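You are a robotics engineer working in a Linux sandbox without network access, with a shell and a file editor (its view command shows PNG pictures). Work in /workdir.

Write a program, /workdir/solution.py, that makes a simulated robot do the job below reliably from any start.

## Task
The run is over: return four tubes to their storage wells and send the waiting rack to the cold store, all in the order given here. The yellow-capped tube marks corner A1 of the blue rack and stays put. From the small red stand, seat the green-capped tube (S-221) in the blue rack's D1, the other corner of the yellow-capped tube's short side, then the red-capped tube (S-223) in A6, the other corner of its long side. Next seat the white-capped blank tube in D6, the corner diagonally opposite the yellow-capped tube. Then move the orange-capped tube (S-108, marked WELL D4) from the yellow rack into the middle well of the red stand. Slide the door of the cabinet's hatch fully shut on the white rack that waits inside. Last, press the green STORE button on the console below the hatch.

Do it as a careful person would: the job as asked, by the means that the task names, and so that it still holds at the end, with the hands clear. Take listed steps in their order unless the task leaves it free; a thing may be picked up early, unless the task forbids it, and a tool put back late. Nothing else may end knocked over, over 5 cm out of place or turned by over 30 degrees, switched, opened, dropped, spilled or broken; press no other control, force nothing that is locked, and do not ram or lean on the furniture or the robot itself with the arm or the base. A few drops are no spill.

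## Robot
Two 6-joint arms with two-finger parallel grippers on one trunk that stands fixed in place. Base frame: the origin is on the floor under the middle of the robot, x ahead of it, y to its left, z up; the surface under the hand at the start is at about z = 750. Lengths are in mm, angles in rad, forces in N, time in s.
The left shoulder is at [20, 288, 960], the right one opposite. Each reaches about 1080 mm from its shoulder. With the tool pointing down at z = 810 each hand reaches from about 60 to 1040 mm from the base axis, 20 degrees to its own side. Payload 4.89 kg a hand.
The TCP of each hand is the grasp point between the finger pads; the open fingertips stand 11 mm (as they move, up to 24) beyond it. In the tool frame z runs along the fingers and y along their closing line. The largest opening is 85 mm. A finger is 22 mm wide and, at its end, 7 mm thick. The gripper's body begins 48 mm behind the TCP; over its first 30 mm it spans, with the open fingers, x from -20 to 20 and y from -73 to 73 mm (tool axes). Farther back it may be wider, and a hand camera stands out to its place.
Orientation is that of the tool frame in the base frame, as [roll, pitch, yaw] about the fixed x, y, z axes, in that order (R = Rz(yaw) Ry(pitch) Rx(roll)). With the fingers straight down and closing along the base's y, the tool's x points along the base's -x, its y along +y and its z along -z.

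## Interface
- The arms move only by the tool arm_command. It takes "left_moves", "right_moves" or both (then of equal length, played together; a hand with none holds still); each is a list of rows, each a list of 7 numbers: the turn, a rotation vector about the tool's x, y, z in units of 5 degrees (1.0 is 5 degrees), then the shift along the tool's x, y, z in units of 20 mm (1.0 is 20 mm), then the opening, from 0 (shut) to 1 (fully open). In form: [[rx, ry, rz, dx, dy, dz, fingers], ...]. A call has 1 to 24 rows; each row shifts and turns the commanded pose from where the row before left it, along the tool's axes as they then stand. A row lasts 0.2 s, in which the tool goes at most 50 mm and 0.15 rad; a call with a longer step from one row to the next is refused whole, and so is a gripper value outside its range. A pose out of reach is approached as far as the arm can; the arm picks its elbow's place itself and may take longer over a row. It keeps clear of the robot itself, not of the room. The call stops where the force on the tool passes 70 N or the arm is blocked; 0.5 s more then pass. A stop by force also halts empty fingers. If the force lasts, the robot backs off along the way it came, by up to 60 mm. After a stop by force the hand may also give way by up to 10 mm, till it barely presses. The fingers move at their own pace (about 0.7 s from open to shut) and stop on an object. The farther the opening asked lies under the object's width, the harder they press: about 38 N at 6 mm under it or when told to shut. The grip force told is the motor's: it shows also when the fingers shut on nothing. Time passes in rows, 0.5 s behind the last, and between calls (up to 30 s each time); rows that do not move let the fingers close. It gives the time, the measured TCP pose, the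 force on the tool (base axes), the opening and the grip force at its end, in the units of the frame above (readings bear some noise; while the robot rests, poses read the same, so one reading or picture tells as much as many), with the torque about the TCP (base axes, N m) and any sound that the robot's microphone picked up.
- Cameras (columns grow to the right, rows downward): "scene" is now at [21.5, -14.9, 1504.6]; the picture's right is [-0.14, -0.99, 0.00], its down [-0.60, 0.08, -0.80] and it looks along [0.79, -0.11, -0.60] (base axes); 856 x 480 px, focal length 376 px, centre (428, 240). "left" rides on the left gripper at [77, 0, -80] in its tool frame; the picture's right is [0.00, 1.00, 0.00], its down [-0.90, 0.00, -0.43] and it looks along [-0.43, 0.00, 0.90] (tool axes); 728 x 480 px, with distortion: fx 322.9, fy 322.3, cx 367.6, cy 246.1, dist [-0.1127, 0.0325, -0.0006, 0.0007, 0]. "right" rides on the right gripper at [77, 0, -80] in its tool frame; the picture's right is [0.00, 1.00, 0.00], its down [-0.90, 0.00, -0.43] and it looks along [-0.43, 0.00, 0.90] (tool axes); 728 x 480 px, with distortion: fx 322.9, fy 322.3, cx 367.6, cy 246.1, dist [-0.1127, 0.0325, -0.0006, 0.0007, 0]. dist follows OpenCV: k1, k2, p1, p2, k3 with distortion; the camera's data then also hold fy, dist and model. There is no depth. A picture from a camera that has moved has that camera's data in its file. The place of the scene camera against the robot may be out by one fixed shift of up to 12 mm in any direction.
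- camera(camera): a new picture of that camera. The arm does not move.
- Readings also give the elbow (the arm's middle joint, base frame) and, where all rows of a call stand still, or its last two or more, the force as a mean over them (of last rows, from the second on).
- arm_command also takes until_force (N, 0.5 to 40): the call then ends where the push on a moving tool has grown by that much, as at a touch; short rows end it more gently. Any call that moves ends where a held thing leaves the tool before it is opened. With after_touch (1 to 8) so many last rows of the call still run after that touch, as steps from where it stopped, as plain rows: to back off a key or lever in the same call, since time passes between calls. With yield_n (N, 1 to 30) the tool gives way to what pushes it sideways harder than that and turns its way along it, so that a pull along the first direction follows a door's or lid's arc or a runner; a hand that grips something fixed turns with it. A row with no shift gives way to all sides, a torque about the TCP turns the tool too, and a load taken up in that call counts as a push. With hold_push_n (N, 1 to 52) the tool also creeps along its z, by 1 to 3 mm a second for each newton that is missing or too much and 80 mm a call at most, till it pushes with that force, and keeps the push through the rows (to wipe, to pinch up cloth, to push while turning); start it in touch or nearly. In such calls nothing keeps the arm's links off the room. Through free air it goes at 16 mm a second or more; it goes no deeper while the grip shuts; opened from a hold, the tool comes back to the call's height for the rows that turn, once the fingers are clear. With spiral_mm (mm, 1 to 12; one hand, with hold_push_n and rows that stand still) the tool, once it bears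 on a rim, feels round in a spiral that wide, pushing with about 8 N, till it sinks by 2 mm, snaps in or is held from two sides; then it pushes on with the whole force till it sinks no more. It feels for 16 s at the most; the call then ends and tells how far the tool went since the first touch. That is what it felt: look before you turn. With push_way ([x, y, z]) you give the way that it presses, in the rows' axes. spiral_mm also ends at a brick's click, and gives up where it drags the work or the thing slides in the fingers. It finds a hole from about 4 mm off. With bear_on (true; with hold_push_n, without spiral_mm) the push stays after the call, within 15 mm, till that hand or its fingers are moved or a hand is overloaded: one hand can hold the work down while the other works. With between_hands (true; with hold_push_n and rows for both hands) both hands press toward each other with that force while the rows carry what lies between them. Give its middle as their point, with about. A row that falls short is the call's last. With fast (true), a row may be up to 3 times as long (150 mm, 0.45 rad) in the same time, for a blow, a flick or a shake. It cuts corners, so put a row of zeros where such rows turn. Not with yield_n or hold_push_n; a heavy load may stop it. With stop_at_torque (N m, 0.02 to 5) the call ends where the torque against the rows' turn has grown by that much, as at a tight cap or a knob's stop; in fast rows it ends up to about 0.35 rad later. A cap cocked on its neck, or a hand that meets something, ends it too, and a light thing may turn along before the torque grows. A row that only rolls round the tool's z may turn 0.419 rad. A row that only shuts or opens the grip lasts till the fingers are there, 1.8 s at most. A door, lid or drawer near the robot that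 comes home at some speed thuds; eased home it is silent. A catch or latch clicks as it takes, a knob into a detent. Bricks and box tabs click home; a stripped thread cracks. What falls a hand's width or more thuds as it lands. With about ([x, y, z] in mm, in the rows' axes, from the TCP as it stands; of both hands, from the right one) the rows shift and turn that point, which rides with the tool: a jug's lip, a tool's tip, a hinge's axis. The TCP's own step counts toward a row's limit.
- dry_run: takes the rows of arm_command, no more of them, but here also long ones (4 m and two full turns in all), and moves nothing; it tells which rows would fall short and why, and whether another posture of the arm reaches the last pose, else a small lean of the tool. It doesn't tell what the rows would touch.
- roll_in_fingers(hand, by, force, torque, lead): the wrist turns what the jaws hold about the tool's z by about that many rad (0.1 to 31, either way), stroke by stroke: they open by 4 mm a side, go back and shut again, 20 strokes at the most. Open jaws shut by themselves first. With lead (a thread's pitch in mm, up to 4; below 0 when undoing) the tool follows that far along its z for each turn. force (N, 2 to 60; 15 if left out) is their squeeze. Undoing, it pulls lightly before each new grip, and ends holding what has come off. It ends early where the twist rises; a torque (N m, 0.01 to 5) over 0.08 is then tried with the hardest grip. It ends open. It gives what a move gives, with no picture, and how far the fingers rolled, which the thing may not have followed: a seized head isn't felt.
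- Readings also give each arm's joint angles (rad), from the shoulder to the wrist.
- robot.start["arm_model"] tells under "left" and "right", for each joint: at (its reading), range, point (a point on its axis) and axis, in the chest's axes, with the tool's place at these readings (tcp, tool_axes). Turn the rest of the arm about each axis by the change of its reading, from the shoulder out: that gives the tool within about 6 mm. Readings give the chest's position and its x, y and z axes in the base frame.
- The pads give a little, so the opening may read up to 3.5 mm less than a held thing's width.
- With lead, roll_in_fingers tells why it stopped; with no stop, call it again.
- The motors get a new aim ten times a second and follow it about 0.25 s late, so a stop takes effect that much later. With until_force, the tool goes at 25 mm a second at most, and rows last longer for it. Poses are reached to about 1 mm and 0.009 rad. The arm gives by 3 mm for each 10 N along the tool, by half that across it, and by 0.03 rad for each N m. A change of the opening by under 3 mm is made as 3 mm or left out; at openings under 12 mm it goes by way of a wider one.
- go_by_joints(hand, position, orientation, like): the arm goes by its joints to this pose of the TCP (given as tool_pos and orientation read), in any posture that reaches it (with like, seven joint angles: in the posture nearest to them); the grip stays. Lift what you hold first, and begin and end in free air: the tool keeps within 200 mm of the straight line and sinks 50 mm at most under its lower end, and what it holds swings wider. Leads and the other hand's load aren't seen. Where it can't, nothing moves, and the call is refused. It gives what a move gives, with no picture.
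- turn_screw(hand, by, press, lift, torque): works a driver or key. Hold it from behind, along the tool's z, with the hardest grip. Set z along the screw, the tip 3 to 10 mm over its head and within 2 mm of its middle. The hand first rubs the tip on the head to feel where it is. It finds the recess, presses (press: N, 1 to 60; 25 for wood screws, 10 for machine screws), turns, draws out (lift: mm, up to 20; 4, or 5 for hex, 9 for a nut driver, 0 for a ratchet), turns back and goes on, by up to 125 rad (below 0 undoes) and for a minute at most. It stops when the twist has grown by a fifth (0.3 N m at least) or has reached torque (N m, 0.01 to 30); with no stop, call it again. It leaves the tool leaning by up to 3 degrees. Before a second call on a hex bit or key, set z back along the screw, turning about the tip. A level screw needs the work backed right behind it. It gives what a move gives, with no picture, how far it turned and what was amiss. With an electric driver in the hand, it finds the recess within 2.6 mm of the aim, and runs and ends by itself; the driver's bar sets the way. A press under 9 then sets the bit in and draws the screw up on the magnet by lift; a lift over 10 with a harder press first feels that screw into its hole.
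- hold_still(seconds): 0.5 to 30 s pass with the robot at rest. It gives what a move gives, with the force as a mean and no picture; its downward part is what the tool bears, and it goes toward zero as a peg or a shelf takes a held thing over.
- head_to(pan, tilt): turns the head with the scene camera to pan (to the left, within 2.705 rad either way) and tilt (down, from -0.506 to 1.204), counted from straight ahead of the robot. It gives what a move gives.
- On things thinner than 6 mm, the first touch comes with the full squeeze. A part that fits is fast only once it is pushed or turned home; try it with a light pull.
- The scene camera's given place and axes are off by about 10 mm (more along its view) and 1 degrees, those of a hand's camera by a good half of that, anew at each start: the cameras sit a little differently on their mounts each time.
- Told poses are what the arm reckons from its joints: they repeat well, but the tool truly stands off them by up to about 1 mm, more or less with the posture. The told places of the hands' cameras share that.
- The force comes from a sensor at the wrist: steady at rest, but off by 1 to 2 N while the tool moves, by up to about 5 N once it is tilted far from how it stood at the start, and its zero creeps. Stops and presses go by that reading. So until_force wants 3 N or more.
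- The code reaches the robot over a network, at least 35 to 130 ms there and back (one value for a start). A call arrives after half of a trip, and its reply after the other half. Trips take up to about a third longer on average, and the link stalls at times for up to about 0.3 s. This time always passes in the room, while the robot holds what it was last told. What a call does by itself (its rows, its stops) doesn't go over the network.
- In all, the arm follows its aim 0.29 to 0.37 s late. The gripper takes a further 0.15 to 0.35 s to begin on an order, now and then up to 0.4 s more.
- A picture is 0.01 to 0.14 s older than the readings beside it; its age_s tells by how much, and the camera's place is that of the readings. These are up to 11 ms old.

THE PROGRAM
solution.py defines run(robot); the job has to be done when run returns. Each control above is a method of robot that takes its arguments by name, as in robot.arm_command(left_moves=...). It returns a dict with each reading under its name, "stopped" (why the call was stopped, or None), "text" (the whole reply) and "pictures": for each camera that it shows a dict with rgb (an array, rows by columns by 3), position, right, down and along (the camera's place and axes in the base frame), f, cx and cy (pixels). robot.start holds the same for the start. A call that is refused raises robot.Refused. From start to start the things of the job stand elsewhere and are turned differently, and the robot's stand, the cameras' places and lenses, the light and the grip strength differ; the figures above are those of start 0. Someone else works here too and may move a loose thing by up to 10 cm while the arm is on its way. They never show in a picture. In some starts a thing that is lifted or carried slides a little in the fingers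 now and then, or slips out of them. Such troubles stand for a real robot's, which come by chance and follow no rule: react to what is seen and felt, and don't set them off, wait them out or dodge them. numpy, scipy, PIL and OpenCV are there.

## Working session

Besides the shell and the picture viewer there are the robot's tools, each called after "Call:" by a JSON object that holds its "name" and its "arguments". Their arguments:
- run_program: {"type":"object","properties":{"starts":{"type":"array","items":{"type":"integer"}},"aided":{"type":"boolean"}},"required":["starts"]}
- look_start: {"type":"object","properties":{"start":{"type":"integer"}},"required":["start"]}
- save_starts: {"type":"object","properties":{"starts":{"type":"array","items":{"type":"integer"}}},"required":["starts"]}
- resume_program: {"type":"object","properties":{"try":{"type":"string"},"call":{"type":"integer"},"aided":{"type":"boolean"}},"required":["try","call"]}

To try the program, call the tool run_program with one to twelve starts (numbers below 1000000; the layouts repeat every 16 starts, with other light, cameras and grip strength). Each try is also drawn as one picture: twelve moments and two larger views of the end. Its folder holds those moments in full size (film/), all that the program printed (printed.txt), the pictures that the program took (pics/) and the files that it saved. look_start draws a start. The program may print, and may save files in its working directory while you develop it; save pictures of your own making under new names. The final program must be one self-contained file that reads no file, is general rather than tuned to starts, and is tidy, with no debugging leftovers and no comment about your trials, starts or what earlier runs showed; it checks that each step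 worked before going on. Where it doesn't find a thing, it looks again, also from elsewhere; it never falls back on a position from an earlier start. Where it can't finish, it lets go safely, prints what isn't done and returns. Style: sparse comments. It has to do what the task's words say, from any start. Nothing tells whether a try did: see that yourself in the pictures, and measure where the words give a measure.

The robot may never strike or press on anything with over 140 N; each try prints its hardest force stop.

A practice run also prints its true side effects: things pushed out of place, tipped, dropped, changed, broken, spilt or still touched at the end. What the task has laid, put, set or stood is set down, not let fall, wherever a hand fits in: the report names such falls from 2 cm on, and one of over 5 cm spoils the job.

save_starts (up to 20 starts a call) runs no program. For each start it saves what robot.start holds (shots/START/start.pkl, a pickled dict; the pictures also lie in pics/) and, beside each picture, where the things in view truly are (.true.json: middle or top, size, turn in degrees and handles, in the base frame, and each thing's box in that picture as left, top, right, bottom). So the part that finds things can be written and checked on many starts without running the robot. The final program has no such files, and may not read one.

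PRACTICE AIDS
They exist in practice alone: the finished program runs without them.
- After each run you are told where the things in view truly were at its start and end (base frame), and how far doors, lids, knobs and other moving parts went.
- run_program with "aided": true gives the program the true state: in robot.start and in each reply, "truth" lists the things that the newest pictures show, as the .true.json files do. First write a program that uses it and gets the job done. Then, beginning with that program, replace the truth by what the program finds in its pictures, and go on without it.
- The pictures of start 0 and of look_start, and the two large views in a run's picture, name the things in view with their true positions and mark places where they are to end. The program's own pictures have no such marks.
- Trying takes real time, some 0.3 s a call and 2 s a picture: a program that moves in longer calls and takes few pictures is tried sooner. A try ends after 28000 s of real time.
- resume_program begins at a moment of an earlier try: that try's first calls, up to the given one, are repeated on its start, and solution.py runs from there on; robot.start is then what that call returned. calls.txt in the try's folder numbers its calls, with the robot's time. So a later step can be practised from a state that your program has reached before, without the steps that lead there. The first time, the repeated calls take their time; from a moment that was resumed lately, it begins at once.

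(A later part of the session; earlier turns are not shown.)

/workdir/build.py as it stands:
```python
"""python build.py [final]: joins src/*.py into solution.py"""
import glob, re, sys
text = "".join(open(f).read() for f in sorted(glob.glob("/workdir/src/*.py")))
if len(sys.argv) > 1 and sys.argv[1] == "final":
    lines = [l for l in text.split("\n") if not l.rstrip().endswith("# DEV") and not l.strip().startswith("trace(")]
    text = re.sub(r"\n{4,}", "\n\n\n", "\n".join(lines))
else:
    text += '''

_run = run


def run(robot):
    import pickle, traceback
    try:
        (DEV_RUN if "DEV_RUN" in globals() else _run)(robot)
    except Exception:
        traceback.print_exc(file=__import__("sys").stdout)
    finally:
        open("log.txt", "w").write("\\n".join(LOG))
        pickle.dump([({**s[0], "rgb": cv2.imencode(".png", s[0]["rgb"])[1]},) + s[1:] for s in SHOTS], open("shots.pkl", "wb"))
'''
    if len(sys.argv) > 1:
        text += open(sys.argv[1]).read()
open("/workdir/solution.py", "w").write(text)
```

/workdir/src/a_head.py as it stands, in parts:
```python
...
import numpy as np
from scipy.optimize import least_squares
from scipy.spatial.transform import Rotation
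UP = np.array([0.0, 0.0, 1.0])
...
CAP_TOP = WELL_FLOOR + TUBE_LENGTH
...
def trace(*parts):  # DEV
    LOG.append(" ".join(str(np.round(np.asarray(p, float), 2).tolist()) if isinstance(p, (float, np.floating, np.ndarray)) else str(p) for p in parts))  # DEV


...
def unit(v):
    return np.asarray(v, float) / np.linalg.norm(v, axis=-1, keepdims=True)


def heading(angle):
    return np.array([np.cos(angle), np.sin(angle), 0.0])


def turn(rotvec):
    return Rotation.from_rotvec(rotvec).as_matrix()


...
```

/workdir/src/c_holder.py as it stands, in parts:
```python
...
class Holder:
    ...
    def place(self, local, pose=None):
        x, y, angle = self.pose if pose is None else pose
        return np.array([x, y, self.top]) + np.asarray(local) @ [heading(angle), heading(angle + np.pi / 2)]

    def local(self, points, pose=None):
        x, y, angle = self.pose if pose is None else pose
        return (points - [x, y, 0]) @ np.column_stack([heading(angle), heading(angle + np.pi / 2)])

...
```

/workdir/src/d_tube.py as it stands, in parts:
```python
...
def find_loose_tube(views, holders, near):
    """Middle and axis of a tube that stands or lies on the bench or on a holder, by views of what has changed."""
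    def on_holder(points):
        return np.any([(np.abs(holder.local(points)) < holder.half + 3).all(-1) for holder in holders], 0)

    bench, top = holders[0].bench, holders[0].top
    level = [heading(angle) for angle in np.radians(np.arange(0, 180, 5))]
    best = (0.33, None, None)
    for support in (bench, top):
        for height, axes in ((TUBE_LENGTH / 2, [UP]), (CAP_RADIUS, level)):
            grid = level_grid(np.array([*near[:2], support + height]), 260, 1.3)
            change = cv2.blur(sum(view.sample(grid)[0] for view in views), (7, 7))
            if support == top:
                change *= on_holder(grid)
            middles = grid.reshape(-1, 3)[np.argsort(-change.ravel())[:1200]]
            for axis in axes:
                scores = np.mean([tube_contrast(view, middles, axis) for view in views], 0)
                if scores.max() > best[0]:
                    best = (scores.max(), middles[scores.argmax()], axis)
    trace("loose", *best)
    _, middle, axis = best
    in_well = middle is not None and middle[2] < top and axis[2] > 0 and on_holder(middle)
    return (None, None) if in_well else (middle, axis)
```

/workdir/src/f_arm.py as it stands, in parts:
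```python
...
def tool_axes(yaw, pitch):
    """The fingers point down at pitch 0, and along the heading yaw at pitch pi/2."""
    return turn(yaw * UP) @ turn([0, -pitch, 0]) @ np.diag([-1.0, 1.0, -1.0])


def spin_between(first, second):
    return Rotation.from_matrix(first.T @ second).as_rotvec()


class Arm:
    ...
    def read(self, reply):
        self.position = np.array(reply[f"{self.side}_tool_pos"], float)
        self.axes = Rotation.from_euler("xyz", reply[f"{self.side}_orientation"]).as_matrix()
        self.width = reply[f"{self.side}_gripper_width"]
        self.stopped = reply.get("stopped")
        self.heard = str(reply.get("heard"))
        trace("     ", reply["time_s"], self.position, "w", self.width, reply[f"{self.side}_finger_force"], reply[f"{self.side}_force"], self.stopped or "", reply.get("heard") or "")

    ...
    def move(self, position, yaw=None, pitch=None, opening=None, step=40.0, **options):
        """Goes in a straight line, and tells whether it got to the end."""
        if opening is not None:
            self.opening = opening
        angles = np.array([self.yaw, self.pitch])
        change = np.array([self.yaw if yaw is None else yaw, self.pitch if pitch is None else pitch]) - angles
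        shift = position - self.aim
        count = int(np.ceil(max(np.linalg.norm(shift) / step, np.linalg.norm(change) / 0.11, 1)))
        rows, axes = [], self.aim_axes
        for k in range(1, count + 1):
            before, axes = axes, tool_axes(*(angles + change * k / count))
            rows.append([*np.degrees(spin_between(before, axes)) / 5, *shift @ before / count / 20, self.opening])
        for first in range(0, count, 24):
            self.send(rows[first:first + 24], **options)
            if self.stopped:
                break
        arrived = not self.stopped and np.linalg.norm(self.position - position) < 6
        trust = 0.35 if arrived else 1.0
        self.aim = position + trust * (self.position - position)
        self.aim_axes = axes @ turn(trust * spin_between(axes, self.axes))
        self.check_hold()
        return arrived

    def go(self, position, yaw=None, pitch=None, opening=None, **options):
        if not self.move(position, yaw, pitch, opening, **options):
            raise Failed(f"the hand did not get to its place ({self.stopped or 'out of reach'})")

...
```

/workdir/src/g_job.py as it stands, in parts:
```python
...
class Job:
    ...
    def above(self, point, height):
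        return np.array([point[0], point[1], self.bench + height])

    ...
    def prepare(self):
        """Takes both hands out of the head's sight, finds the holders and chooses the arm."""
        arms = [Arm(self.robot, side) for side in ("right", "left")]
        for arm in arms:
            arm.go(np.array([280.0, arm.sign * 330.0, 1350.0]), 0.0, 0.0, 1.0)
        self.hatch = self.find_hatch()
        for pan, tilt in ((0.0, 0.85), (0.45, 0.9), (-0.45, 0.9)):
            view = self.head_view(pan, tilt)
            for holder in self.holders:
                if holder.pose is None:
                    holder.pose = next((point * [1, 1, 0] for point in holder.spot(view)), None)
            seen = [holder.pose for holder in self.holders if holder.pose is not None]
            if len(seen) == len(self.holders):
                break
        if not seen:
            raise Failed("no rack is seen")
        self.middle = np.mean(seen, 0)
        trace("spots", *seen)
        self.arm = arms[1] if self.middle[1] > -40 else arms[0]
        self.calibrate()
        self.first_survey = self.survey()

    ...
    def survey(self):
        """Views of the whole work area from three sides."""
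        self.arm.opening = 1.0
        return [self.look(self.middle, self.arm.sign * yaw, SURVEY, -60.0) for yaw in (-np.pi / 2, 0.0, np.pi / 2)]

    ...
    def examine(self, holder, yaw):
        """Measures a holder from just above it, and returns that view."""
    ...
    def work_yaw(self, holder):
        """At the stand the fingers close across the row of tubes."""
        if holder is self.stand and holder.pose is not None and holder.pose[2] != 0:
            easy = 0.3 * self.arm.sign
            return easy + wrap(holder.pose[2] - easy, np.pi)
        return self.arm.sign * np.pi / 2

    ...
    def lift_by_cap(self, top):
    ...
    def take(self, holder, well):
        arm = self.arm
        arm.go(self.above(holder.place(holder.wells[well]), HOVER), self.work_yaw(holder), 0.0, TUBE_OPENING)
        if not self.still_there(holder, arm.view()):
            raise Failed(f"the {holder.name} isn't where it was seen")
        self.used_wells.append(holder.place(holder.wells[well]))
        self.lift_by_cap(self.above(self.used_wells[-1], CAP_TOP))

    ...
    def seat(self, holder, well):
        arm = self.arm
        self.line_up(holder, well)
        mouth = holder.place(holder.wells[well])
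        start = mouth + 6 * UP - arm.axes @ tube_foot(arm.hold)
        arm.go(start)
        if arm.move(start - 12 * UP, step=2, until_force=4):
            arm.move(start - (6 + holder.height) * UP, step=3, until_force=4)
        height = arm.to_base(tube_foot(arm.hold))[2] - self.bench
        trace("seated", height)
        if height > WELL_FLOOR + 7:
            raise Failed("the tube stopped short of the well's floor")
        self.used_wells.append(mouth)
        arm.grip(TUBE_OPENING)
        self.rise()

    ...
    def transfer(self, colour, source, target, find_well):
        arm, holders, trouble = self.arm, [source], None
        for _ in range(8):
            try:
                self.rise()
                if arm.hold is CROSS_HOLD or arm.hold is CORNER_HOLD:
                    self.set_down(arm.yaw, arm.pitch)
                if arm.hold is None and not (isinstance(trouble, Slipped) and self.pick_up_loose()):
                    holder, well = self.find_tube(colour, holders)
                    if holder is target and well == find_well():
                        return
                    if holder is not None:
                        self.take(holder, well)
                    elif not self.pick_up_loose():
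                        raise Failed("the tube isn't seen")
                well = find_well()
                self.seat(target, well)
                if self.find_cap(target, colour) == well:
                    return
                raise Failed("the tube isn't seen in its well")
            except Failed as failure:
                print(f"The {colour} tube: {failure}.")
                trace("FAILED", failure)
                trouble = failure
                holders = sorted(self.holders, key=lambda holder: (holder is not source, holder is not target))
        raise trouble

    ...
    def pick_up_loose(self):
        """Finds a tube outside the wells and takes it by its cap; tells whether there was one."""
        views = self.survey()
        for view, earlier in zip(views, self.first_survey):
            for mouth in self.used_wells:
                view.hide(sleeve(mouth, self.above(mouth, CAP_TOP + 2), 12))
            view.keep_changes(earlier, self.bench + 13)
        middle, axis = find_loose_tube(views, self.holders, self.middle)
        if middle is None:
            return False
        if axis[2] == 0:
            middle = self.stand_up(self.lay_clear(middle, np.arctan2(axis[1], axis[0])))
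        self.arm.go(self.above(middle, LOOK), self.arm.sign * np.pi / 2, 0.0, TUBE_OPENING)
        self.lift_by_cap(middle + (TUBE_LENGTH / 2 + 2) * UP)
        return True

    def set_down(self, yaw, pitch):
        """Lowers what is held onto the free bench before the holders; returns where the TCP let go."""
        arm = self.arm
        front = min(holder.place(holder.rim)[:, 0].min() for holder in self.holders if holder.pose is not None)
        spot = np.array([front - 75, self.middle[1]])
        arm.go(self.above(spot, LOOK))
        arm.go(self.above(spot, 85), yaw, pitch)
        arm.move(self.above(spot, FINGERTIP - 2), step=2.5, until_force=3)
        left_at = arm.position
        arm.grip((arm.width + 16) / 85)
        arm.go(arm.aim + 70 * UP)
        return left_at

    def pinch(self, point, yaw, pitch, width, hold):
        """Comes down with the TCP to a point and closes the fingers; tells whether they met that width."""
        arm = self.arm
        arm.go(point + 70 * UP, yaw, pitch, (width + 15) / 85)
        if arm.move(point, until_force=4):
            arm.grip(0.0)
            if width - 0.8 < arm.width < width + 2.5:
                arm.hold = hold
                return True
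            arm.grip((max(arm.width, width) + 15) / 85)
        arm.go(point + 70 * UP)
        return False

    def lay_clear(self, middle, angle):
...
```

Call:
{"name": "run_program", "arguments": {"starts": [1,2,7,13], "aided": true}}

```text
start 1: the program ran to its end; ended at 453 s after 256 calls; force stops 0; side effects: none; picture: runs/014_start1/film.png
truly, at the start (base frame, mm): sample tube middle [470.0, 218.0, 775.0], turned -90.0 degrees; blue rack well d-one top [534.0, 9.0, 753.0], turned -99.0 degrees; sample tube middle [470.0, 162.0, 775.0], turned -90.0 degrees; blue rack well a-six top [572.0, -89.0, 753.0], turned -99.0 degrees; blank tube middle [470.0, 190.0, 775.0], turned -90.0 degrees; blue rack well d-six top [519.0, -80.0, 753.0], turned -99.0 degrees; sample tube middle [583.0, 175.0, 775.0], turned -90.0 degrees; small tube stand centre well top [470.0, 190.0, 753.0], turned -90.0 degrees; hatch sliding door middle [1067.0, -21.0, 1283.0], slid to 142.0 (shut 0.0, open 232.0); store button middle [818.0, 335.0, 799.0], slid to -0.0 (shut 0.0, open 3.0); clear guard door middle [650.0, 611.0, 1416.0], turned to 0.0 degrees (shut 0.0, open 60.0)
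truly, at the end (base frame, mm): sample tube middle [534.0, 9.0, 775.0], turned -90.0 degrees; blue rack well d-one top [534.0, 9.0, 753.0], turned -100.0 degrees; sample tube middle [572.0, -89.0, 775.0], turned -89.0 degrees; blue rack well a-six top [572.0, -89.0, 753.0], turned -100.0 degrees; blank tube middle [519.0, -80.0, 775.0], turned -178.0 degrees; blue rack well d-six top [519.0, -80.0, 753.0], turned -100.0 degrees; sample tube middle [471.0, 189.0, 775.0], turned -74.0 degrees; small tube stand centre well top [470.0, 190.0, 753.0], turned -90.0 degrees; hatch sliding door middle [1067.0, -21.0, 1283.0], slid to 142.0 (shut 0.0, open 232.0); store button middle [818.0, 335.0, 799.0], slid to -0.0 (shut 0.0, open 3.0); expired sample tube middle [587.0, 0.0, 775.0], turned -88.0 degrees; tube cap middle [471.0, 189.0, 797.0], turned -74.0 degrees; small tube stand middle [470.0, 190.0, 762.0], turned -90.0 degrees; vortexer mode dial middle [632.0, 342.0, 817.0], turned to 0.0 degrees (shut 0.0, open 90.0); tube rack middle [610.0, 130.0, 763.0], turned -90.0 degrees; tube cap middle [534.0, 9.0, 797.0], turned -90.0 degrees
truly, parts that move: hatch sliding door slides from 0 (shut) to 232 (open) mm: 142 at the start, 142 to 142 on the way, 142 at the end; store button slides from 0 (shut) to 3 (open) mm: -0 at the start, -0 to -0 on the way, -0 at the end; clear guard door turns from 0 (shut) to 60 (open) degrees: 0 at the start, 0 to 0 on the way, 0 at the end; warmer temperature dial turns from 0 (shut) to 180 (open) degrees: 0 at the start, 0 to 0 on the way, 0 at the end; warmer start button slides from 0 (shut) to 3 (open) mm: -0 at the start, -0 to -0 on the way, -0 at the end; vortexer mode dial turns from 0 (shut) to 90 (open) degrees: 0 at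 the start, 0 to 0 on the way, 0 at the end; tube drawer slides from 0 (shut) to 360 (open) mm: 0 at the start, 0 to 0 on the way, 0 at the end; vortexer cup slides from 0 (shut) to 3 (open) mm: -0 at the start, -0 to -0 on the way, -0 at the end
The green tube: the tube slipped out of the fingers.
The green tube: the fingers did not close on a cap.
The red tube: the tube slipped out of the fingers.
The white tube: the tube slipped out of the fingers.
The orange tube: the tube slipped out of the fingers.
All steps are done.

start 2: the program ran to its end; ended at 433 s after 236 calls; force stops 0; side effects: none; picture: runs/014_start2/film.png
truly, at the start (base frame, mm): sample tube middle [470.0, 218.0, 775.0], turned -90.0 degrees; blue rack well d-one top [475.0, -16.0, 753.0], turned -31.0 degrees; sample tube middle [470.0, 162.0, 775.0], turned -90.0 degrees; blue rack well a-six top [579.0, -16.0, 753.0], turned -31.0 degrees; blank tube middle [470.0, 190.0, 775.0], turned -90.0 degrees; blue rack well d-six top [552.0, -62.0, 753.0], turned -31.0 degrees; sample tube middle [583.0, 175.0, 775.0], turned -90.0 degrees; small tube stand centre well top [470.0, 190.0, 753.0], turned -90.0 degrees; hatch sliding door middle [1067.0, -21.0, 1283.0], slid to 142.0 (shut 0.0, open 232.0); store button middle [818.0, 335.0, 799.0], slid to -0.0 (shut 0.0, open 3.0); expired sample tube middle [502.0, 30.0, 775.0], turned -19.0 degrees; clear guard door middle [650.0, 611.0, 1416.0], turned to 0.0 degrees (shut 0.0, open 60.0)
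truly, at the end (base frame, mm): sample tube middle [475.0, -16.0, 775.0], turned -79.0 degrees; blue rack well d-one top [475.0, -16.0, 753.0], turned -31.0 degrees; sample tube middle [579.0, -16.0, 775.0], turned -120.0 degrees; blue rack well a-six top [579.0, -16.0, 753.0], turned -31.0 degrees; blank tube middle [553.0, -62.0, 775.0], turned 5.0 degrees; blue rack well d-six top [552.0, -62.0, 753.0], turned -31.0 degrees; sample tube middle [470.0, 191.0, 775.0], turned 84.0 degrees; small tube stand centre well top [470.0, 190.0, 753.0], turned -90.0 degrees; hatch sliding door middle [1067.0, -21.0, 1283.0], slid to 142.0 (shut 0.0, open 232.0); store button middle [818.0, 335.0, 799.0], slid to -0.0 (shut 0.0, open 3.0); expired sample tube middle [502.0, 30.0, 775.0], turned -19.0 degrees; tube cap middle [470.0, 191.0, 797.0], turned 84.0 degrees; small tube stand middle [470.0, 190.0, 762.0], turned -90.0 degrees; vortexer mode dial middle [632.0, 342.0, 817.0], turned to 0.0 degrees (shut 0.0, open 90.0); tube rack middle [610.0, 130.0, 763.0], turned -90.0 degrees; tube cap middle [502.0, 30.0, 797.0], turned -19.0 degrees
truly, parts that move: hatch sliding door slides from 0 (shut) to 232 (open) mm: 142 at the start, 142 to 142 on the way, 142 at the end; store button slides from 0 (shut) to 3 (open) mm: -0 at the start, -0 to -0 on the way, -0 at the end; clear guard door turns from 0 (shut) to 60 (open) degrees: 0 at the start, 0 to 0 on the way, 0 at the end; warmer temperature dial turns from 0 (shut) to 180 (open) degrees: 0 at the start, 0 to 0 on the way, 0 at the end; vortexer mode dial turns from 0 (shut) to 90 (open) degrees: 0 at the start, 0 to 0 on the way, 0 at the end; vortexer cup slides from 0 (shut) to 3 (open) mm: -0 at the start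, -0 to -0 on the way, -0 at the end; tube drawer slides from 0 (shut) to 360 (open) mm: 0 at the start, 0 to 0 on the way, 0 at the end
The green tube: the tube slipped out of the fingers.
The red tube: the tube slipped out of the fingers.
The white tube: the tube slipped out of the fingers.
The orange tube: the tube slipped out of the fingers.
All steps are done.

start 7: the program ran to its end; ended at 133 s after 69 calls; force stops 0; side effects: none; picture: runs/014_start7/film.png
truly, at the start (base frame, mm): blue rack well d-one top [603.0, -264.0, 753.0], turned -176.0 degrees; sample tube middle [470.0, -138.0, 775.0], turned -90.0 degrees; blue rack well a-six top [517.0, -324.0, 753.0], turned -176.0 degrees; blue rack well d-six top [513.0, -271.0, 753.0], turned -176.0 degrees; small tube stand centre well top [470.0, -110.0, 753.0], turned -90.0 degrees; hatch sliding door middle [1067.0, -321.0, 1283.0], slid to 142.0 (shut 0.0, open 232.0); store button middle [818.0, 35.0, 799.0], slid to -0.0 (shut 0.0, open 3.0); expired sample tube middle [607.0, -318.0, 775.0], turned -164.0 degrees; clear guard door middle [650.0, 311.0, 1416.0], turned to 0.0 degrees (shut 0.0, open 60.0)
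truly, at the end (base frame, mm): sample tube middle [376.0, -174.0, 772.0], turned 82.0 degrees; blue rack well d-one top [603.0, -264.0, 753.0], turned -176.0 degrees; sample tube middle [470.0, -138.0, 775.0], turned -90.0 degrees; blue rack well a-six top [517.0, -324.0, 753.0], turned -176.0 degrees; blank tube middle [470.0, -110.0, 775.0], turned -90.0 degrees; blue rack well d-six top [513.0, -271.0, 753.0], turned -176.0 degrees; sample tube middle [583.0, -125.0, 775.0], turned -90.0 degrees; small tube stand centre well top [470.0, -110.0, 753.0], turned -90.0 degrees; hatch sliding door middle [1067.0, -321.0, 1283.0], slid to 142.0 (shut 0.0, open 232.0); store button middle [818.0, 35.0, 799.0], slid to -0.0 (shut 0.0, open 3.0); expired sample tube middle [607.0, -318.0, 775.0], turned -164.0 degrees; tube cap middle [376.0, -174.0, 794.0], turned 82.0 degrees; tube cap middle [470.0, -138.0, 797.0], turned -90.0 degrees; tube cap middle [470.0, -110.0, 797.0], turned -90.0 degrees; small tube stand middle [470.0, -110.0, 762.0], turned -90.0 degrees; tube cap middle [583.0, -125.0, 797.0], turned -90.0 degrees
truly, parts that move: hatch sliding door slides from 0 (shut) to 232 (open) mm: 142 at the start, 142 to 142 on the way, 142 at the end; store button slides from 0 (shut) to 3 (open) mm: -0 at the start, -0 to -0 on the way, -0 at the end; clear guard door turns from 0 (shut) to 60 (open) degrees: 0 at the start, 0 to 0 on the way, 0 at the end; warmer temperature dial turns from 0 (shut) to 180 (open) degrees: 0 at the start, 0 to 0 on the way, 0 at the end; warmer start button slides from 0 (shut) to 3 (open) mm: -0 at the start, -0 to -0 on the way, -0 at the end
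The green tube: the tube slipped out of the fingers.
The green tube: the hand did not get to its place (out of reach).
Traceback (most recent call last):
  File "solution.py", line 1134, in run
    step()
    ~~~~^^
  File "solution.py", line 1124, in <lambda>
    ("green tube to D1", lambda: job.transfer("green", job.stand, job.blue, lambda: job.corner_well(1, -1))),
                                 ~~~~~~~~~~~~^^^^^^^^^^^^^^^^^^^^^^^^^^^^^^^^^^^^^^^^^^^^^^^^^^^^^^^^^^^^^^
  File "solution.py", line 1166, in transfer
    real_transfer(self, colour, source, target, find_well)
    ~~~~~~~~~~~~~^^^^^^^^^^^^^^^^^^^^^^^^^^^^^^^^^^^^^^^^^
  File "solution.py", line 920, in transfer
    self.rise()
    ~~~~~~~~~^^
  File "solution.py", line 851, in rise
    arm.go(self.above(arm.position, LOOK))
    ~~~~~~^^^^^^^^^^^^^^^^^^^^^^^^^^^^^^^^
  File "solution.py", line 667, in go
    if not self.move(position, yaw, pitch, opening, **options):
           ~~~~~~~~~^^^^^^^^^^^^^^^^^^^^^^^^^^^^^^^^^^^^^^^^^^
  File "solution.py", line 656, in move
    self.send(rows[first:first + 24], **options)
    ~~~~~~~~~^^^^^^^^^^^^^^^^^^^^^^^^^^^^^^^^^^^
  File "solution.py", line 630, in send
    self.read(self.robot.arm_command(**{f"{self.side}_moves": rows}, **options))
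              ~~~~~~~~~~~~~~~~~~~~~~^^^^^^^^^^^^^^^^^^^^^^^^^^^^^^^^^^^^^^^^^^^
Refused: row 1 steps farther than a row can; nothing moved
Stopped: row 1 steps farther than a row can; nothing moved. Not done: green tube to D1, red tube to A6, white tube to D6, orange tube to the stand, shut the hatch, press STORE.

start 13: the program ran to its end; ended at 433 s after 240 calls; force stops 0; side effects: none; picture: runs/014_start13/film.png
truly, at the start (base frame, mm): sample tube middle [470.0, 218.0, 775.0], turned -90.0 degrees; blue rack well d-one top [450.0, -23.0, 753.0], turned -27.0 degrees; sample tube middle [470.0, 162.0, 775.0], turned -90.0 degrees; blue rack well a-six top [554.0, -15.0, 753.0], turned -27.0 degrees; blank tube middle [470.0, 190.0, 775.0], turned -90.0 degrees; blue rack well d-six top [530.0, -64.0, 753.0], turned -27.0 degrees; small tube stand centre well top [470.0, 190.0, 753.0], turned -90.0 degrees; hatch sliding door middle [1067.0, -21.0, 1283.0], slid to 142.0 (shut 0.0, open 232.0); store button middle [818.0, 335.0, 799.0], slid to -0.0 (shut 0.0, open 3.0); expired sample tube middle [474.0, 25.0, 775.0], turned -15.0 degrees
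truly, at the end (base frame, mm): sample tube middle [449.0, -23.0, 775.0], turned -101.0 degrees; blue rack well d-one top [450.0, -23.0, 753.0], turned -27.0 degrees; sample tube middle [555.0, -15.0, 775.0], turned -58.0 degrees; blue rack well a-six top [554.0, -15.0, 753.0], turned -27.0 degrees; blank tube middle [531.0, -63.0, 775.0], turned -127.0 degrees; blue rack well d-six top [530.0, -64.0, 753.0], turned -27.0 degrees; sample tube middle [470.0, 190.0, 775.0], turned -88.0 degrees; small tube stand centre well top [470.0, 190.0, 753.0], turned -90.0 degrees; hatch sliding door middle [1067.0, -21.0, 1283.0], slid to 142.0 (shut 0.0, open 232.0); store button middle [818.0, 335.0, 799.0], slid to -0.0 (shut 0.0, open 3.0); expired sample tube middle [474.0, 25.0, 775.0], turned -15.0 degrees; tube cap middle [470.0, 190.0, 797.0], turned -88.0 degrees; small tube stand middle [470.0, 190.0, 762.0], turned -90.0 degrees; vortexer mode dial middle [632.0, 342.0, 817.0], turned to 0.0 degrees (shut 0.0, open 90.0); tube rack middle [610.0, 130.0, 763.0], turned -90.0 degrees; tube cap middle [474.0, 25.0, 797.0], turned -15.0 degrees
truly, parts that move: hatch sliding door slides from 0 (shut) to 232 (open) mm: 142 at the start, 142 to 142 on the way, 142 at the end; store button slides from 0 (shut) to 3 (open) mm: -0 at the start, -0 to -0 on the way, -0 at the end; warmer temperature dial turns from 0 (shut) to 180 (open) degrees: 0 at the start, 0 to 0 on the way, 0 at the end; warmer start button slides from 0 (shut) to 3 (open) mm: -0 at the start, -0 to -0 on the way, -0 at the end; vortexer mode dial turns from 0 (shut) to 90 (open) degrees: 0 at the start, 0 to 0 on the way, 0 at the end; vortexer cup slides from 0 (shut) to 3 (open) mm: -0 at the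 start, -0 to -0 on the way, -0 at the end; tube drawer slides from 0 (shut) to 360 (open) mm: 0 at the start, 0 to 0 on the way, 0 at the end
The green tube: the tube slipped out of the fingers.
The red tube: the tube slipped out of the fingers.
The white tube: the tube slipped out of the fingers.
The orange tube: the tube slipped out of the fingers.
All steps are done.
```

```bash
cd /workdir; tail -42 runs/014_start7/log.txt | cut -c1-220; for s in 1 2 13; do echo == $s; grep -E "^(COLOUR|loose|hold|seated|FAILED|miss)" runs/014_start$s/log.txt | cut -c1-120; done
```

```text
  fit red stand [468.85, -110.61, -1.58, -0.14] 86 126 31.68 0.88
      51.9 [469.7, -82.4, 831.3] w 29.7 0.1 [-0.1, -0.1, 0.7]  
      54.1 [469.7, -82.3, 803.6] w 29.7 0.1 [0.0, -0.1, 0.9]  
      55.7 [469.7, -82.3, 803.7] w 13.5 37.6 [0.1, 0.0, 1.0]  
      57.1 [469.9, -82.1, 884.2] w 13.5 37.3 [0.3, -0.5, 0.0]  
      58.6 [513.3, -204.5, 884.3] w 13.5 37.6 [0.2, 0.0, 0.3]  
      61.0 [527.4, -242.1, 884.7] w 25.7 0.1 [0.1, 0.7, 0.1]  
      62.6 [527.3, -241.3, 884.7] w 0.0 30.5 [0.1, 0.3, 0.2]  
DROP [('sample tube', [513.0, -172.0, 757.0], 89), ('sample tube', [470.0, -138.0, 775.0], 0), ('blank tube', [470.0, -110.0, 775.0], 0), ('sample tube', [583.0, -125.0, 775.0], 0), ('tube cap', [607.0, -318.0, 797.0], 0
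FAILED the tube slipped out of the fingers
      64.3 [527.3, -241.3, 884.6] w 30.0 0.0 [0.1, 0.4, 0.0]  
      69.9 [534.1, -250.6, 1012.0] w 85.1 0.1 [0.2, -0.1, -0.1]  
      71.7 [535.4, -252.3, 1038.9] w 85.1 0.0 [0.4, 0.1, -0.4]  
   pic 11
      75.7 [475.2, -192.7, 1038.5] w 85.1 0.1 [0.7, -0.2, 0.5]  
   pic 12
      79.7 [535.9, -132.7, 1038.3] w 85.1 0.1 [0.3, -0.5, 0.3]  
   pic 13
loose 0.41 [511.08, -172.4, 756.18] [0.87, 0.5, 0.0]
      86.0 [511.9, -171.8, 844.3] w 27.1 0.0 [0.1, 0.0, 0.8]  
      89.6 [511.2, -172.4, 774.7] w 27.1 0.1 [0.3, 0.2, 0.9]  
      91.2 [511.2, -172.4, 774.7] w 11.9 37.7 [0.4, 0.2, 0.8]  
      92.6 [511.0, -172.6, 884.1] w 11.9 37.8 [-0.1, 0.3, -0.2]  
      94.2 [375.0, -193.4, 884.3] w 11.9 38.1 [0.7, -0.1, 0.6]  
      96.9 [375.3, -193.4, 834.4] w 11.9 37.9 [0.0, 0.1, 0.9]  
      102.5 [375.5, -193.4, 776.7] w 11.9 37.3 [0.1, -0.1, 0.7]  
      103.8 [375.6, -193.3, 774.8] w 11.9 37.5 [0.7, 0.0, 1.3] stopped in row 2 (right hand): the force on the tool changed by as much as was asked; the commanded pose now lies on the row's line, as far along as the tool
      105.1 [375.6, -193.3, 774.8] w 27.7 0.0 [0.0, 0.0, 0.7]  
      106.4 [374.4, -193.5, 844.3] w 27.7 0.1 [0.3, 0.0, 0.1]  
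      108.8 [375.8, -164.3, 845.8] w 27.7 0.1 [1.2, 1.1, 1.4]  
      112.4 [375.6, -164.4, 775.2] w 27.7 0.0 [1.4, 1.4, 1.5]  
      113.7 [375.6, -164.4, 775.2] w 13.9 37.7 [1.3, 1.5, 1.7]  
      115.1 [374.7, -164.9, 884.1] w 13.9 38.4 [1.8, 1.6, 1.3]  
      116.1 [375.7, -193.2, 884.9] w 13.9 37.5 [1.3, 1.7, 1.5]  
      119.9 [375.4, -193.5, 834.9] w 13.9 38.1 [-1.1, -2.3, 0.3]  
      123.9 [375.6, -193.1, 799.3] w 13.9 37.4 [-0.9, -1.5, 2.2] stopped in row 17 (right hand): the force on the tool changed by as much as was asked; the commanded pose now lies on the row's line, as far along as the t
      125.5 [375.6, -193.1, 799.3] w 29.7 0.1 [-0.9, -1.7, 0.4]  
      126.7 [375.0, -193.4, 868.5] w 29.7 0.1 [-1.0, -1.8, -0.5]  
      128.9 [375.4, -189.3, 872.1] w 29.7 0.1 [-1.1, -0.7, 0.9]  
      130.9 [370.8, -191.4, 873.4] w 29.7 0.1 [-0.7, -0.7, 0.8]  
FAILED the hand did not get to its place (out of reach)
      132.4 [370.8, -191.4, 873.5] w 45.5 0.1 [-0.5, -0.5, 1.1]  
== 1
COLOUR green
FAILED the tube slipped out of the fingers
loose 0.58 [517.4, 94.12, 799.85] [0.0, 0.0, 1.0]
FAILED the fingers did not close on a cap
loose 0.58 [517.4, 94.12, 773.85] [0.0, 0.0, 1.0]
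hold [0.43, -0.52, 4.79, 0.0, 0.01] 1.0
miss [-0.69, 0.79]
seated 2.26
COLOUR red
FAILED the tube slipped out of the fingers
loose 0.56 [542.1, 23.92, 799.85] [0.0, 0.0, 1.0]
hold [1.37, -0.49, 5.38, 0.0, 0.01] 1.0
miss [-0.24, 1.09]
seated 2.06
COLOUR white
FAILED the tube slipped out of the fingers
loose 0.66 [504.4, 125.32, 756.15] [-0.98, 0.17, 0.0]
hold [0.77, -0.83, 4.3, 0.01, -0.0] 1.0
miss [-1.09, 0.86]
seated 2.65
COLOUR orange
FAILED the tube slipped out of the fingers
loose 0.39 [540.8, 243.62, 756.15] [0.0, 1.0, 0.0]
hold [0.81, -0.74, 4.97, 0.01, -0.01] 1.0
miss [-1.86, 1.25]
seated 2.08
== 2
COLOUR green
FAILED the tube slipped out of the fingers
loose 0.58 [492.81, 138.84, 775.47] [0.0, 0.0, 1.0]
hold [-0.17, 0.76, 3.65, -0.0, -0.01] 1.0
miss [-0.66, -0.13]
seated 3.39
COLOUR red
FAILED the tube slipped out of the fingers
loose 0.44 [452.51, 93.34, 757.77] [-0.98, 0.17, 0.0]
hold [0.52, 1.22, 4.03, 0.0, 0.01] 1.0
miss [1.53, 1.32]
seated 2.41
COLOUR white
FAILED the tube slipped out of the fingers
loose 0.63 [470.71, 95.94, 757.77] [-0.91, 0.42, 0.0]
hold [0.11, 0.24, 2.62, -0.0, 0.0] 1.0
miss [-0.09, -1.28]
seated 4.72
COLOUR orange
FAILED the tube slipped out of the fingers
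loose 0.51 [352.41, 210.34, 757.77] [1.0, 0.0, 0.0]
hold [-0.57, 1.11, 4.92, 0.0, -0.0] 1.0
miss [1.2, -0.2]
seated 2.31
== 13
COLOUR green
FAILED the tube slipped out of the fingers
loose 0.37 [539.3, 167.83, 756.39] [-0.94, 0.34, 0.0]
hold [0.25, -0.18, 4.84, 0.0, -0.0] 1.0
miss [-0.93, -0.08]
seated 2.57
COLOUR red
FAILED the tube slipped out of the fingers
loose 0.46 [517.2, 70.33, 756.39] [0.42, 0.91, 0.0]
hold [-0.02, -0.09, 4.64, 0.0, 0.0] 1.0
miss [-0.65, 0.04]
seated 2.97
COLOUR white
FAILED the tube slipped out of the fingers
loose 0.6 [484.7, 118.43, 756.39] [0.0, 1.0, 0.0]
hold [-0.87, -0.0, 2.59, -0.01, 0.0] 1.0
miss [-0.05, -1.58]
seated 4.32
COLOUR orange
FAILED the tube slipped out of the fingers
loose 0.53 [552.3, 191.23, 774.09] [0.0, 0.0, 1.0]
hold [-0.07, -0.35, 4.36, 0.0, 0.0] 1.0
miss [0.18, -0.4]
seated 2.85
```

View /workdir/runs/014_start7/film.png

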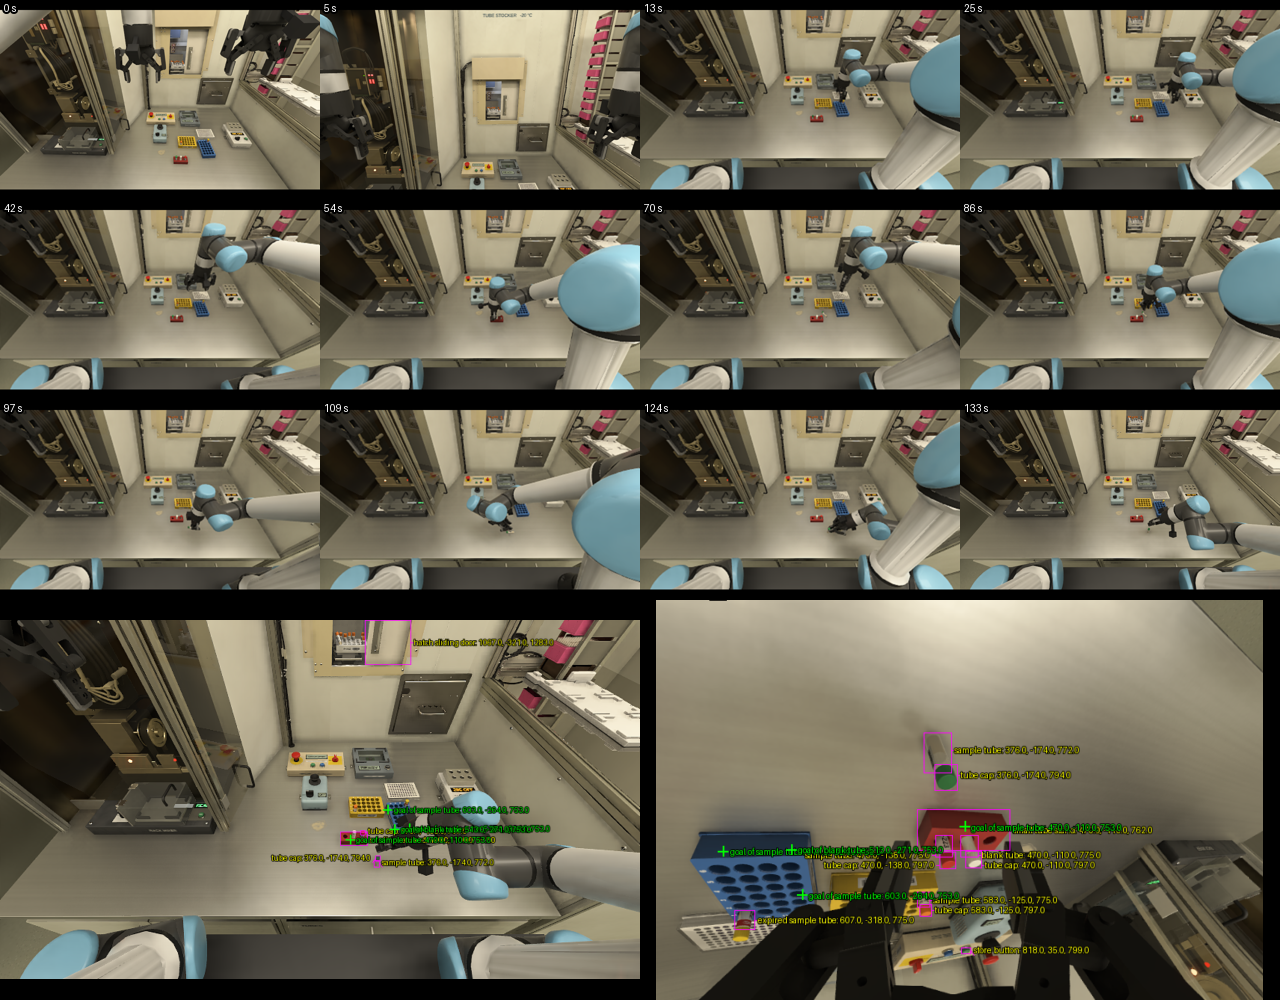

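```bash
cd /workdir && grep -n -A26 -m1 "^DROP" runs/014_start1/log.txt | cut -c1-420; grep -n "^spots" runs/014_start1/log.txt; sed -n 60,70p runs/014_start7/calls.txt | cut -c1-400
```

```text
53:DROP [('sample tube', [518.0, 94.0, 772.0], 0), ('sample tube', [470.0, 162.0, 775.0], 0), ('blank tube', [470.0, 190.0, 775.0], 0), ('sample tube', [583.0, 175.0, 775.0], 0), ('tube cap', [518.0, 94.0, 794.0], 0), ('tube cap', [587.0, 0.0, 797.0], 0), ('tube cap', [470.0, 162.0, 797.0], 0), ('tube cap', [583.0, 175.0, 797.0], 0)]
54-FAILED the tube slipped out of the fingers
55-      64.3 [528.4, 65.7, 884.3] w 29.9 0.0 [0.1, 0.7, 0.1]  
56-      69.8 [518.4, 140.4, 1011.4] w 85.3 0.0 [-0.2, -0.9, -0.2]  
57-      71.7 [516.3, 155.3, 1038.1] w 85.3 0.1 [-0.2, -0.4, -0.4]  
58-   pic 12
59-      75.6 [455.7, 95.9, 1038.1] w 85.3 0.1 [0.6, -0.1, 0.2]  
60-   pic 13
61-      79.6 [516.4, 35.3, 1038.5] w 85.3 0.1 [-0.3, 0.3, 0.1]  
62-   pic 14
63-loose 0.58 [517.4, 94.12, 799.85] [0.0, 0.0, 1.0]
64-      83.0 [517.9, 93.6, 883.8] w 29.9 0.0 [0.5, 0.3, 0.3]  
65-      84.0 [517.9, 94.4, 855.8] w 29.9 0.2 [0.3, 0.1, 0.3]  
66-      86.1 [517.8, 94.0, 828.7] w 29.9 0.1 [0.0, -0.1, 0.3]  
67-      87.7 [517.8, 94.0, 828.7] w 0.0 28.9 [0.1, -0.1, 0.8]  
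68-FAILED the fingers did not close on a cap
69-      89.0 [517.8, 93.9, 828.7] w 29.9 0.0 [-0.1, -0.2, 0.8]  
70-      90.2 [518.0, 94.2, 884.3] w 29.9 0.2 [0.2, 0.1, -0.1]  
71-      91.8 [469.9, 229.7, 885.1] w 29.9 0.0 [0.4, -0.2, -0.2]  
72-   pic 15
73-  fit red stand [470.13, 189.22, -1.57, -0.03] 132 154 30.29 1.0
74-cap red stand green 0 [0.0, 0.0]
75-      94.2 [553.0, -1.3, 883.6] w 29.9 0.1 [0.2, 0.1, 0.1]  
76-   pic 16
77-  fit blue rack [553.4, -40.77, 1.41, -0.04] 576 590 262.29 0.96
78-cap blue rack green 0 [0.0, 0.0]
79-      97.1 [583.3, 173.3, 884.5] w 29.9 0.1 [0.0, -0.5, 0.1]  
7:spots [524.35, -36.56, 0.0] [582.71, 132.73, 0.0] [441.25, 190.1, 0.0]
60 116.1 s arm_command
61 119.9 s arm_command
62 123.9 s arm_command
63 125.5 s arm_command
64 126.7 s arm_command
65 128.9 s arm_command
66 130.9 s arm_command
67 132.4 s arm_command
```

```bash
cd /workdir && python - <<'E'
def sub(f,a,b):
    t=open(f).read(); assert t.count(a)==1,(f,a,t.count(a)); open(f,'w').write(t.replace(a,b))
f='src/f_arm.py'
sub(f,'''        shift = position - self.aim
        count = int(np.ceil(max(np.linalg.norm(shift) / step, np.linalg.norm(change) / 0.11, 1)))
''','''        shift, skew = position - self.aim, spin_between(tool_axes(*angles), self.aim_axes)
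        count = int(np.ceil(max(norm(shift) / step, (norm(change) + norm(skew)) / 0.11, 1)))
''')
sub(f,'''            before, axes = axes, tool_axes(*(angles + change * k / count))
''','''            before, axes = axes, tool_axes(*(angles + change * k / count)) @ turn(skew * (1 - k / count))
''')
sub(f,'''        arrived = not self.stopped and np.linalg.norm(self.position - position) < 6
''','''        arrived = not self.stopped and norm(self.position - position) < 6 and norm(spin_between(axes, self.axes)) < 0.1
''')
f='src/d_tube.py'
sub(f,'< holder.half + 3).all(-1)','< holder.half).all(-1)')
sub(f,'best = (0.33, None, None)','best = (0.3, None, None)')
g='src/g_job.py'
sub(g,'''        views = self.survey()
        for view, earlier''','''        for holder in self.holders:
            self.examine(holder, self.work_yaw(holder))
        views = self.survey()
        for view, earlier''')
sub(g,'''        arm.go(arm.aim + 70 * UP)
        return left_at''','''        arm.go(arm.aim + 70 * UP)
        arm.go(arm.aim, pitch=0.0)
        return left_at''')
sub(g,'''        arm.go(point + 70 * UP)
        return False''','''        arm.go(point + 70 * UP)
        arm.go(arm.aim, pitch=0.0)
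        return False''')
sub(g,'''        mouth = holder.place(holder.wells[well])
        start = mouth + 6 * UP - arm.axes''','''        start = holder.mouth(well) + 6 * UP - arm.axes''')
sub(g,'''        self.used_wells.append(mouth)
''','')
sub(g,'''                self.seat(target, well)
''','''                self.used_wells.append(target.mouth(well))
                self.seat(target, well)
''')
sub(g,'''        self.used_wells.append(holder.place(holder.wells[well]))
        self.lift_by_cap(self.above(self.used_wells[-1], CAP_TOP))''','''        self.used_wells.append(holder.mouth(well))
        self.lift_by_cap(self.above(holder.mouth(well), CAP_TOP))''')
t=open(g).read().replace('holder.place(holder.wells[well])','holder.mouth(well)'); open(g,'w').write(t)
sub('src/c_holder.py','''    def local(self''','''    def mouth(self, well):
        return self.place(self.wells[well])

    def local(self''')
import glob
for f in glob.glob('src/*.py'):
    t=open(f).read().replace('np.linalg.norm(','norm('); open(f,'w').write(t)
sub('src/a_head.py','from scipy.optimize','from numpy.linalg import norm\nfrom scipy.optimize')
E
cat > dev/d3.py <<'E'


def DEV_RUN(robot):
    """Crooked grips and holders that are not where they were seen."""
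    rng = np.random.default_rng(int(abs(robot.start["left_tool_pos"][0]) * 10) + 5)
    real_lift, real_take, real_seat, real_transfer = Job.lift_by_cap, Job.take, Job.seat, Job.transfer
    state = {}

    def shove(holder):
        d = rng.uniform(8, 100) * heading(rng.uniform(0, 6.3))
        d[2] = rng.uniform(-0.3, 0.3)
        holder.pose = holder.pose + d
        trace("SHOVE", holder.name, d)

    def transfer(self, colour, *args):
        state.update(take=rng.random() < 0.6, seat=rng.random() < 0.6)
        trace("COLOUR", colour)
        real_transfer(self, colour, *args)

    def lift(self, top):
        arm = self.arm
        pitch, up, fore = rng.uniform(-0.3, 0.3), rng.uniform(0, 14), rng.uniform(-4, 4)
        trace("CROOKED", pitch, up, fore)
        top = top + up * UP + (fore - 12 * pitch) * heading(arm.yaw)
        arm.go(top + 30 * UP, pitch=pitch)
        real_lift(self, top)
        arm.go(arm.aim, pitch=0.0)

    def take(self, holder, well):
        if state.pop("take", False):
            shove(holder)
        real_take(self, holder, well)

    def seat(self, holder, well):
        if state.pop("seat", False):
            shove(holder)
        real_seat(self, holder, well)

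    Job.lift_by_cap, Job.take, Job.seat, Job.transfer = lift, take, seat, transfer
    Job.shut_hatch = Job.press_store = lambda self: None
    _run(robot)
E
python build.py dev/d3.py && python -c "import ast;ast.parse(open('solution.py').read())"
```

```text
(no output)
```

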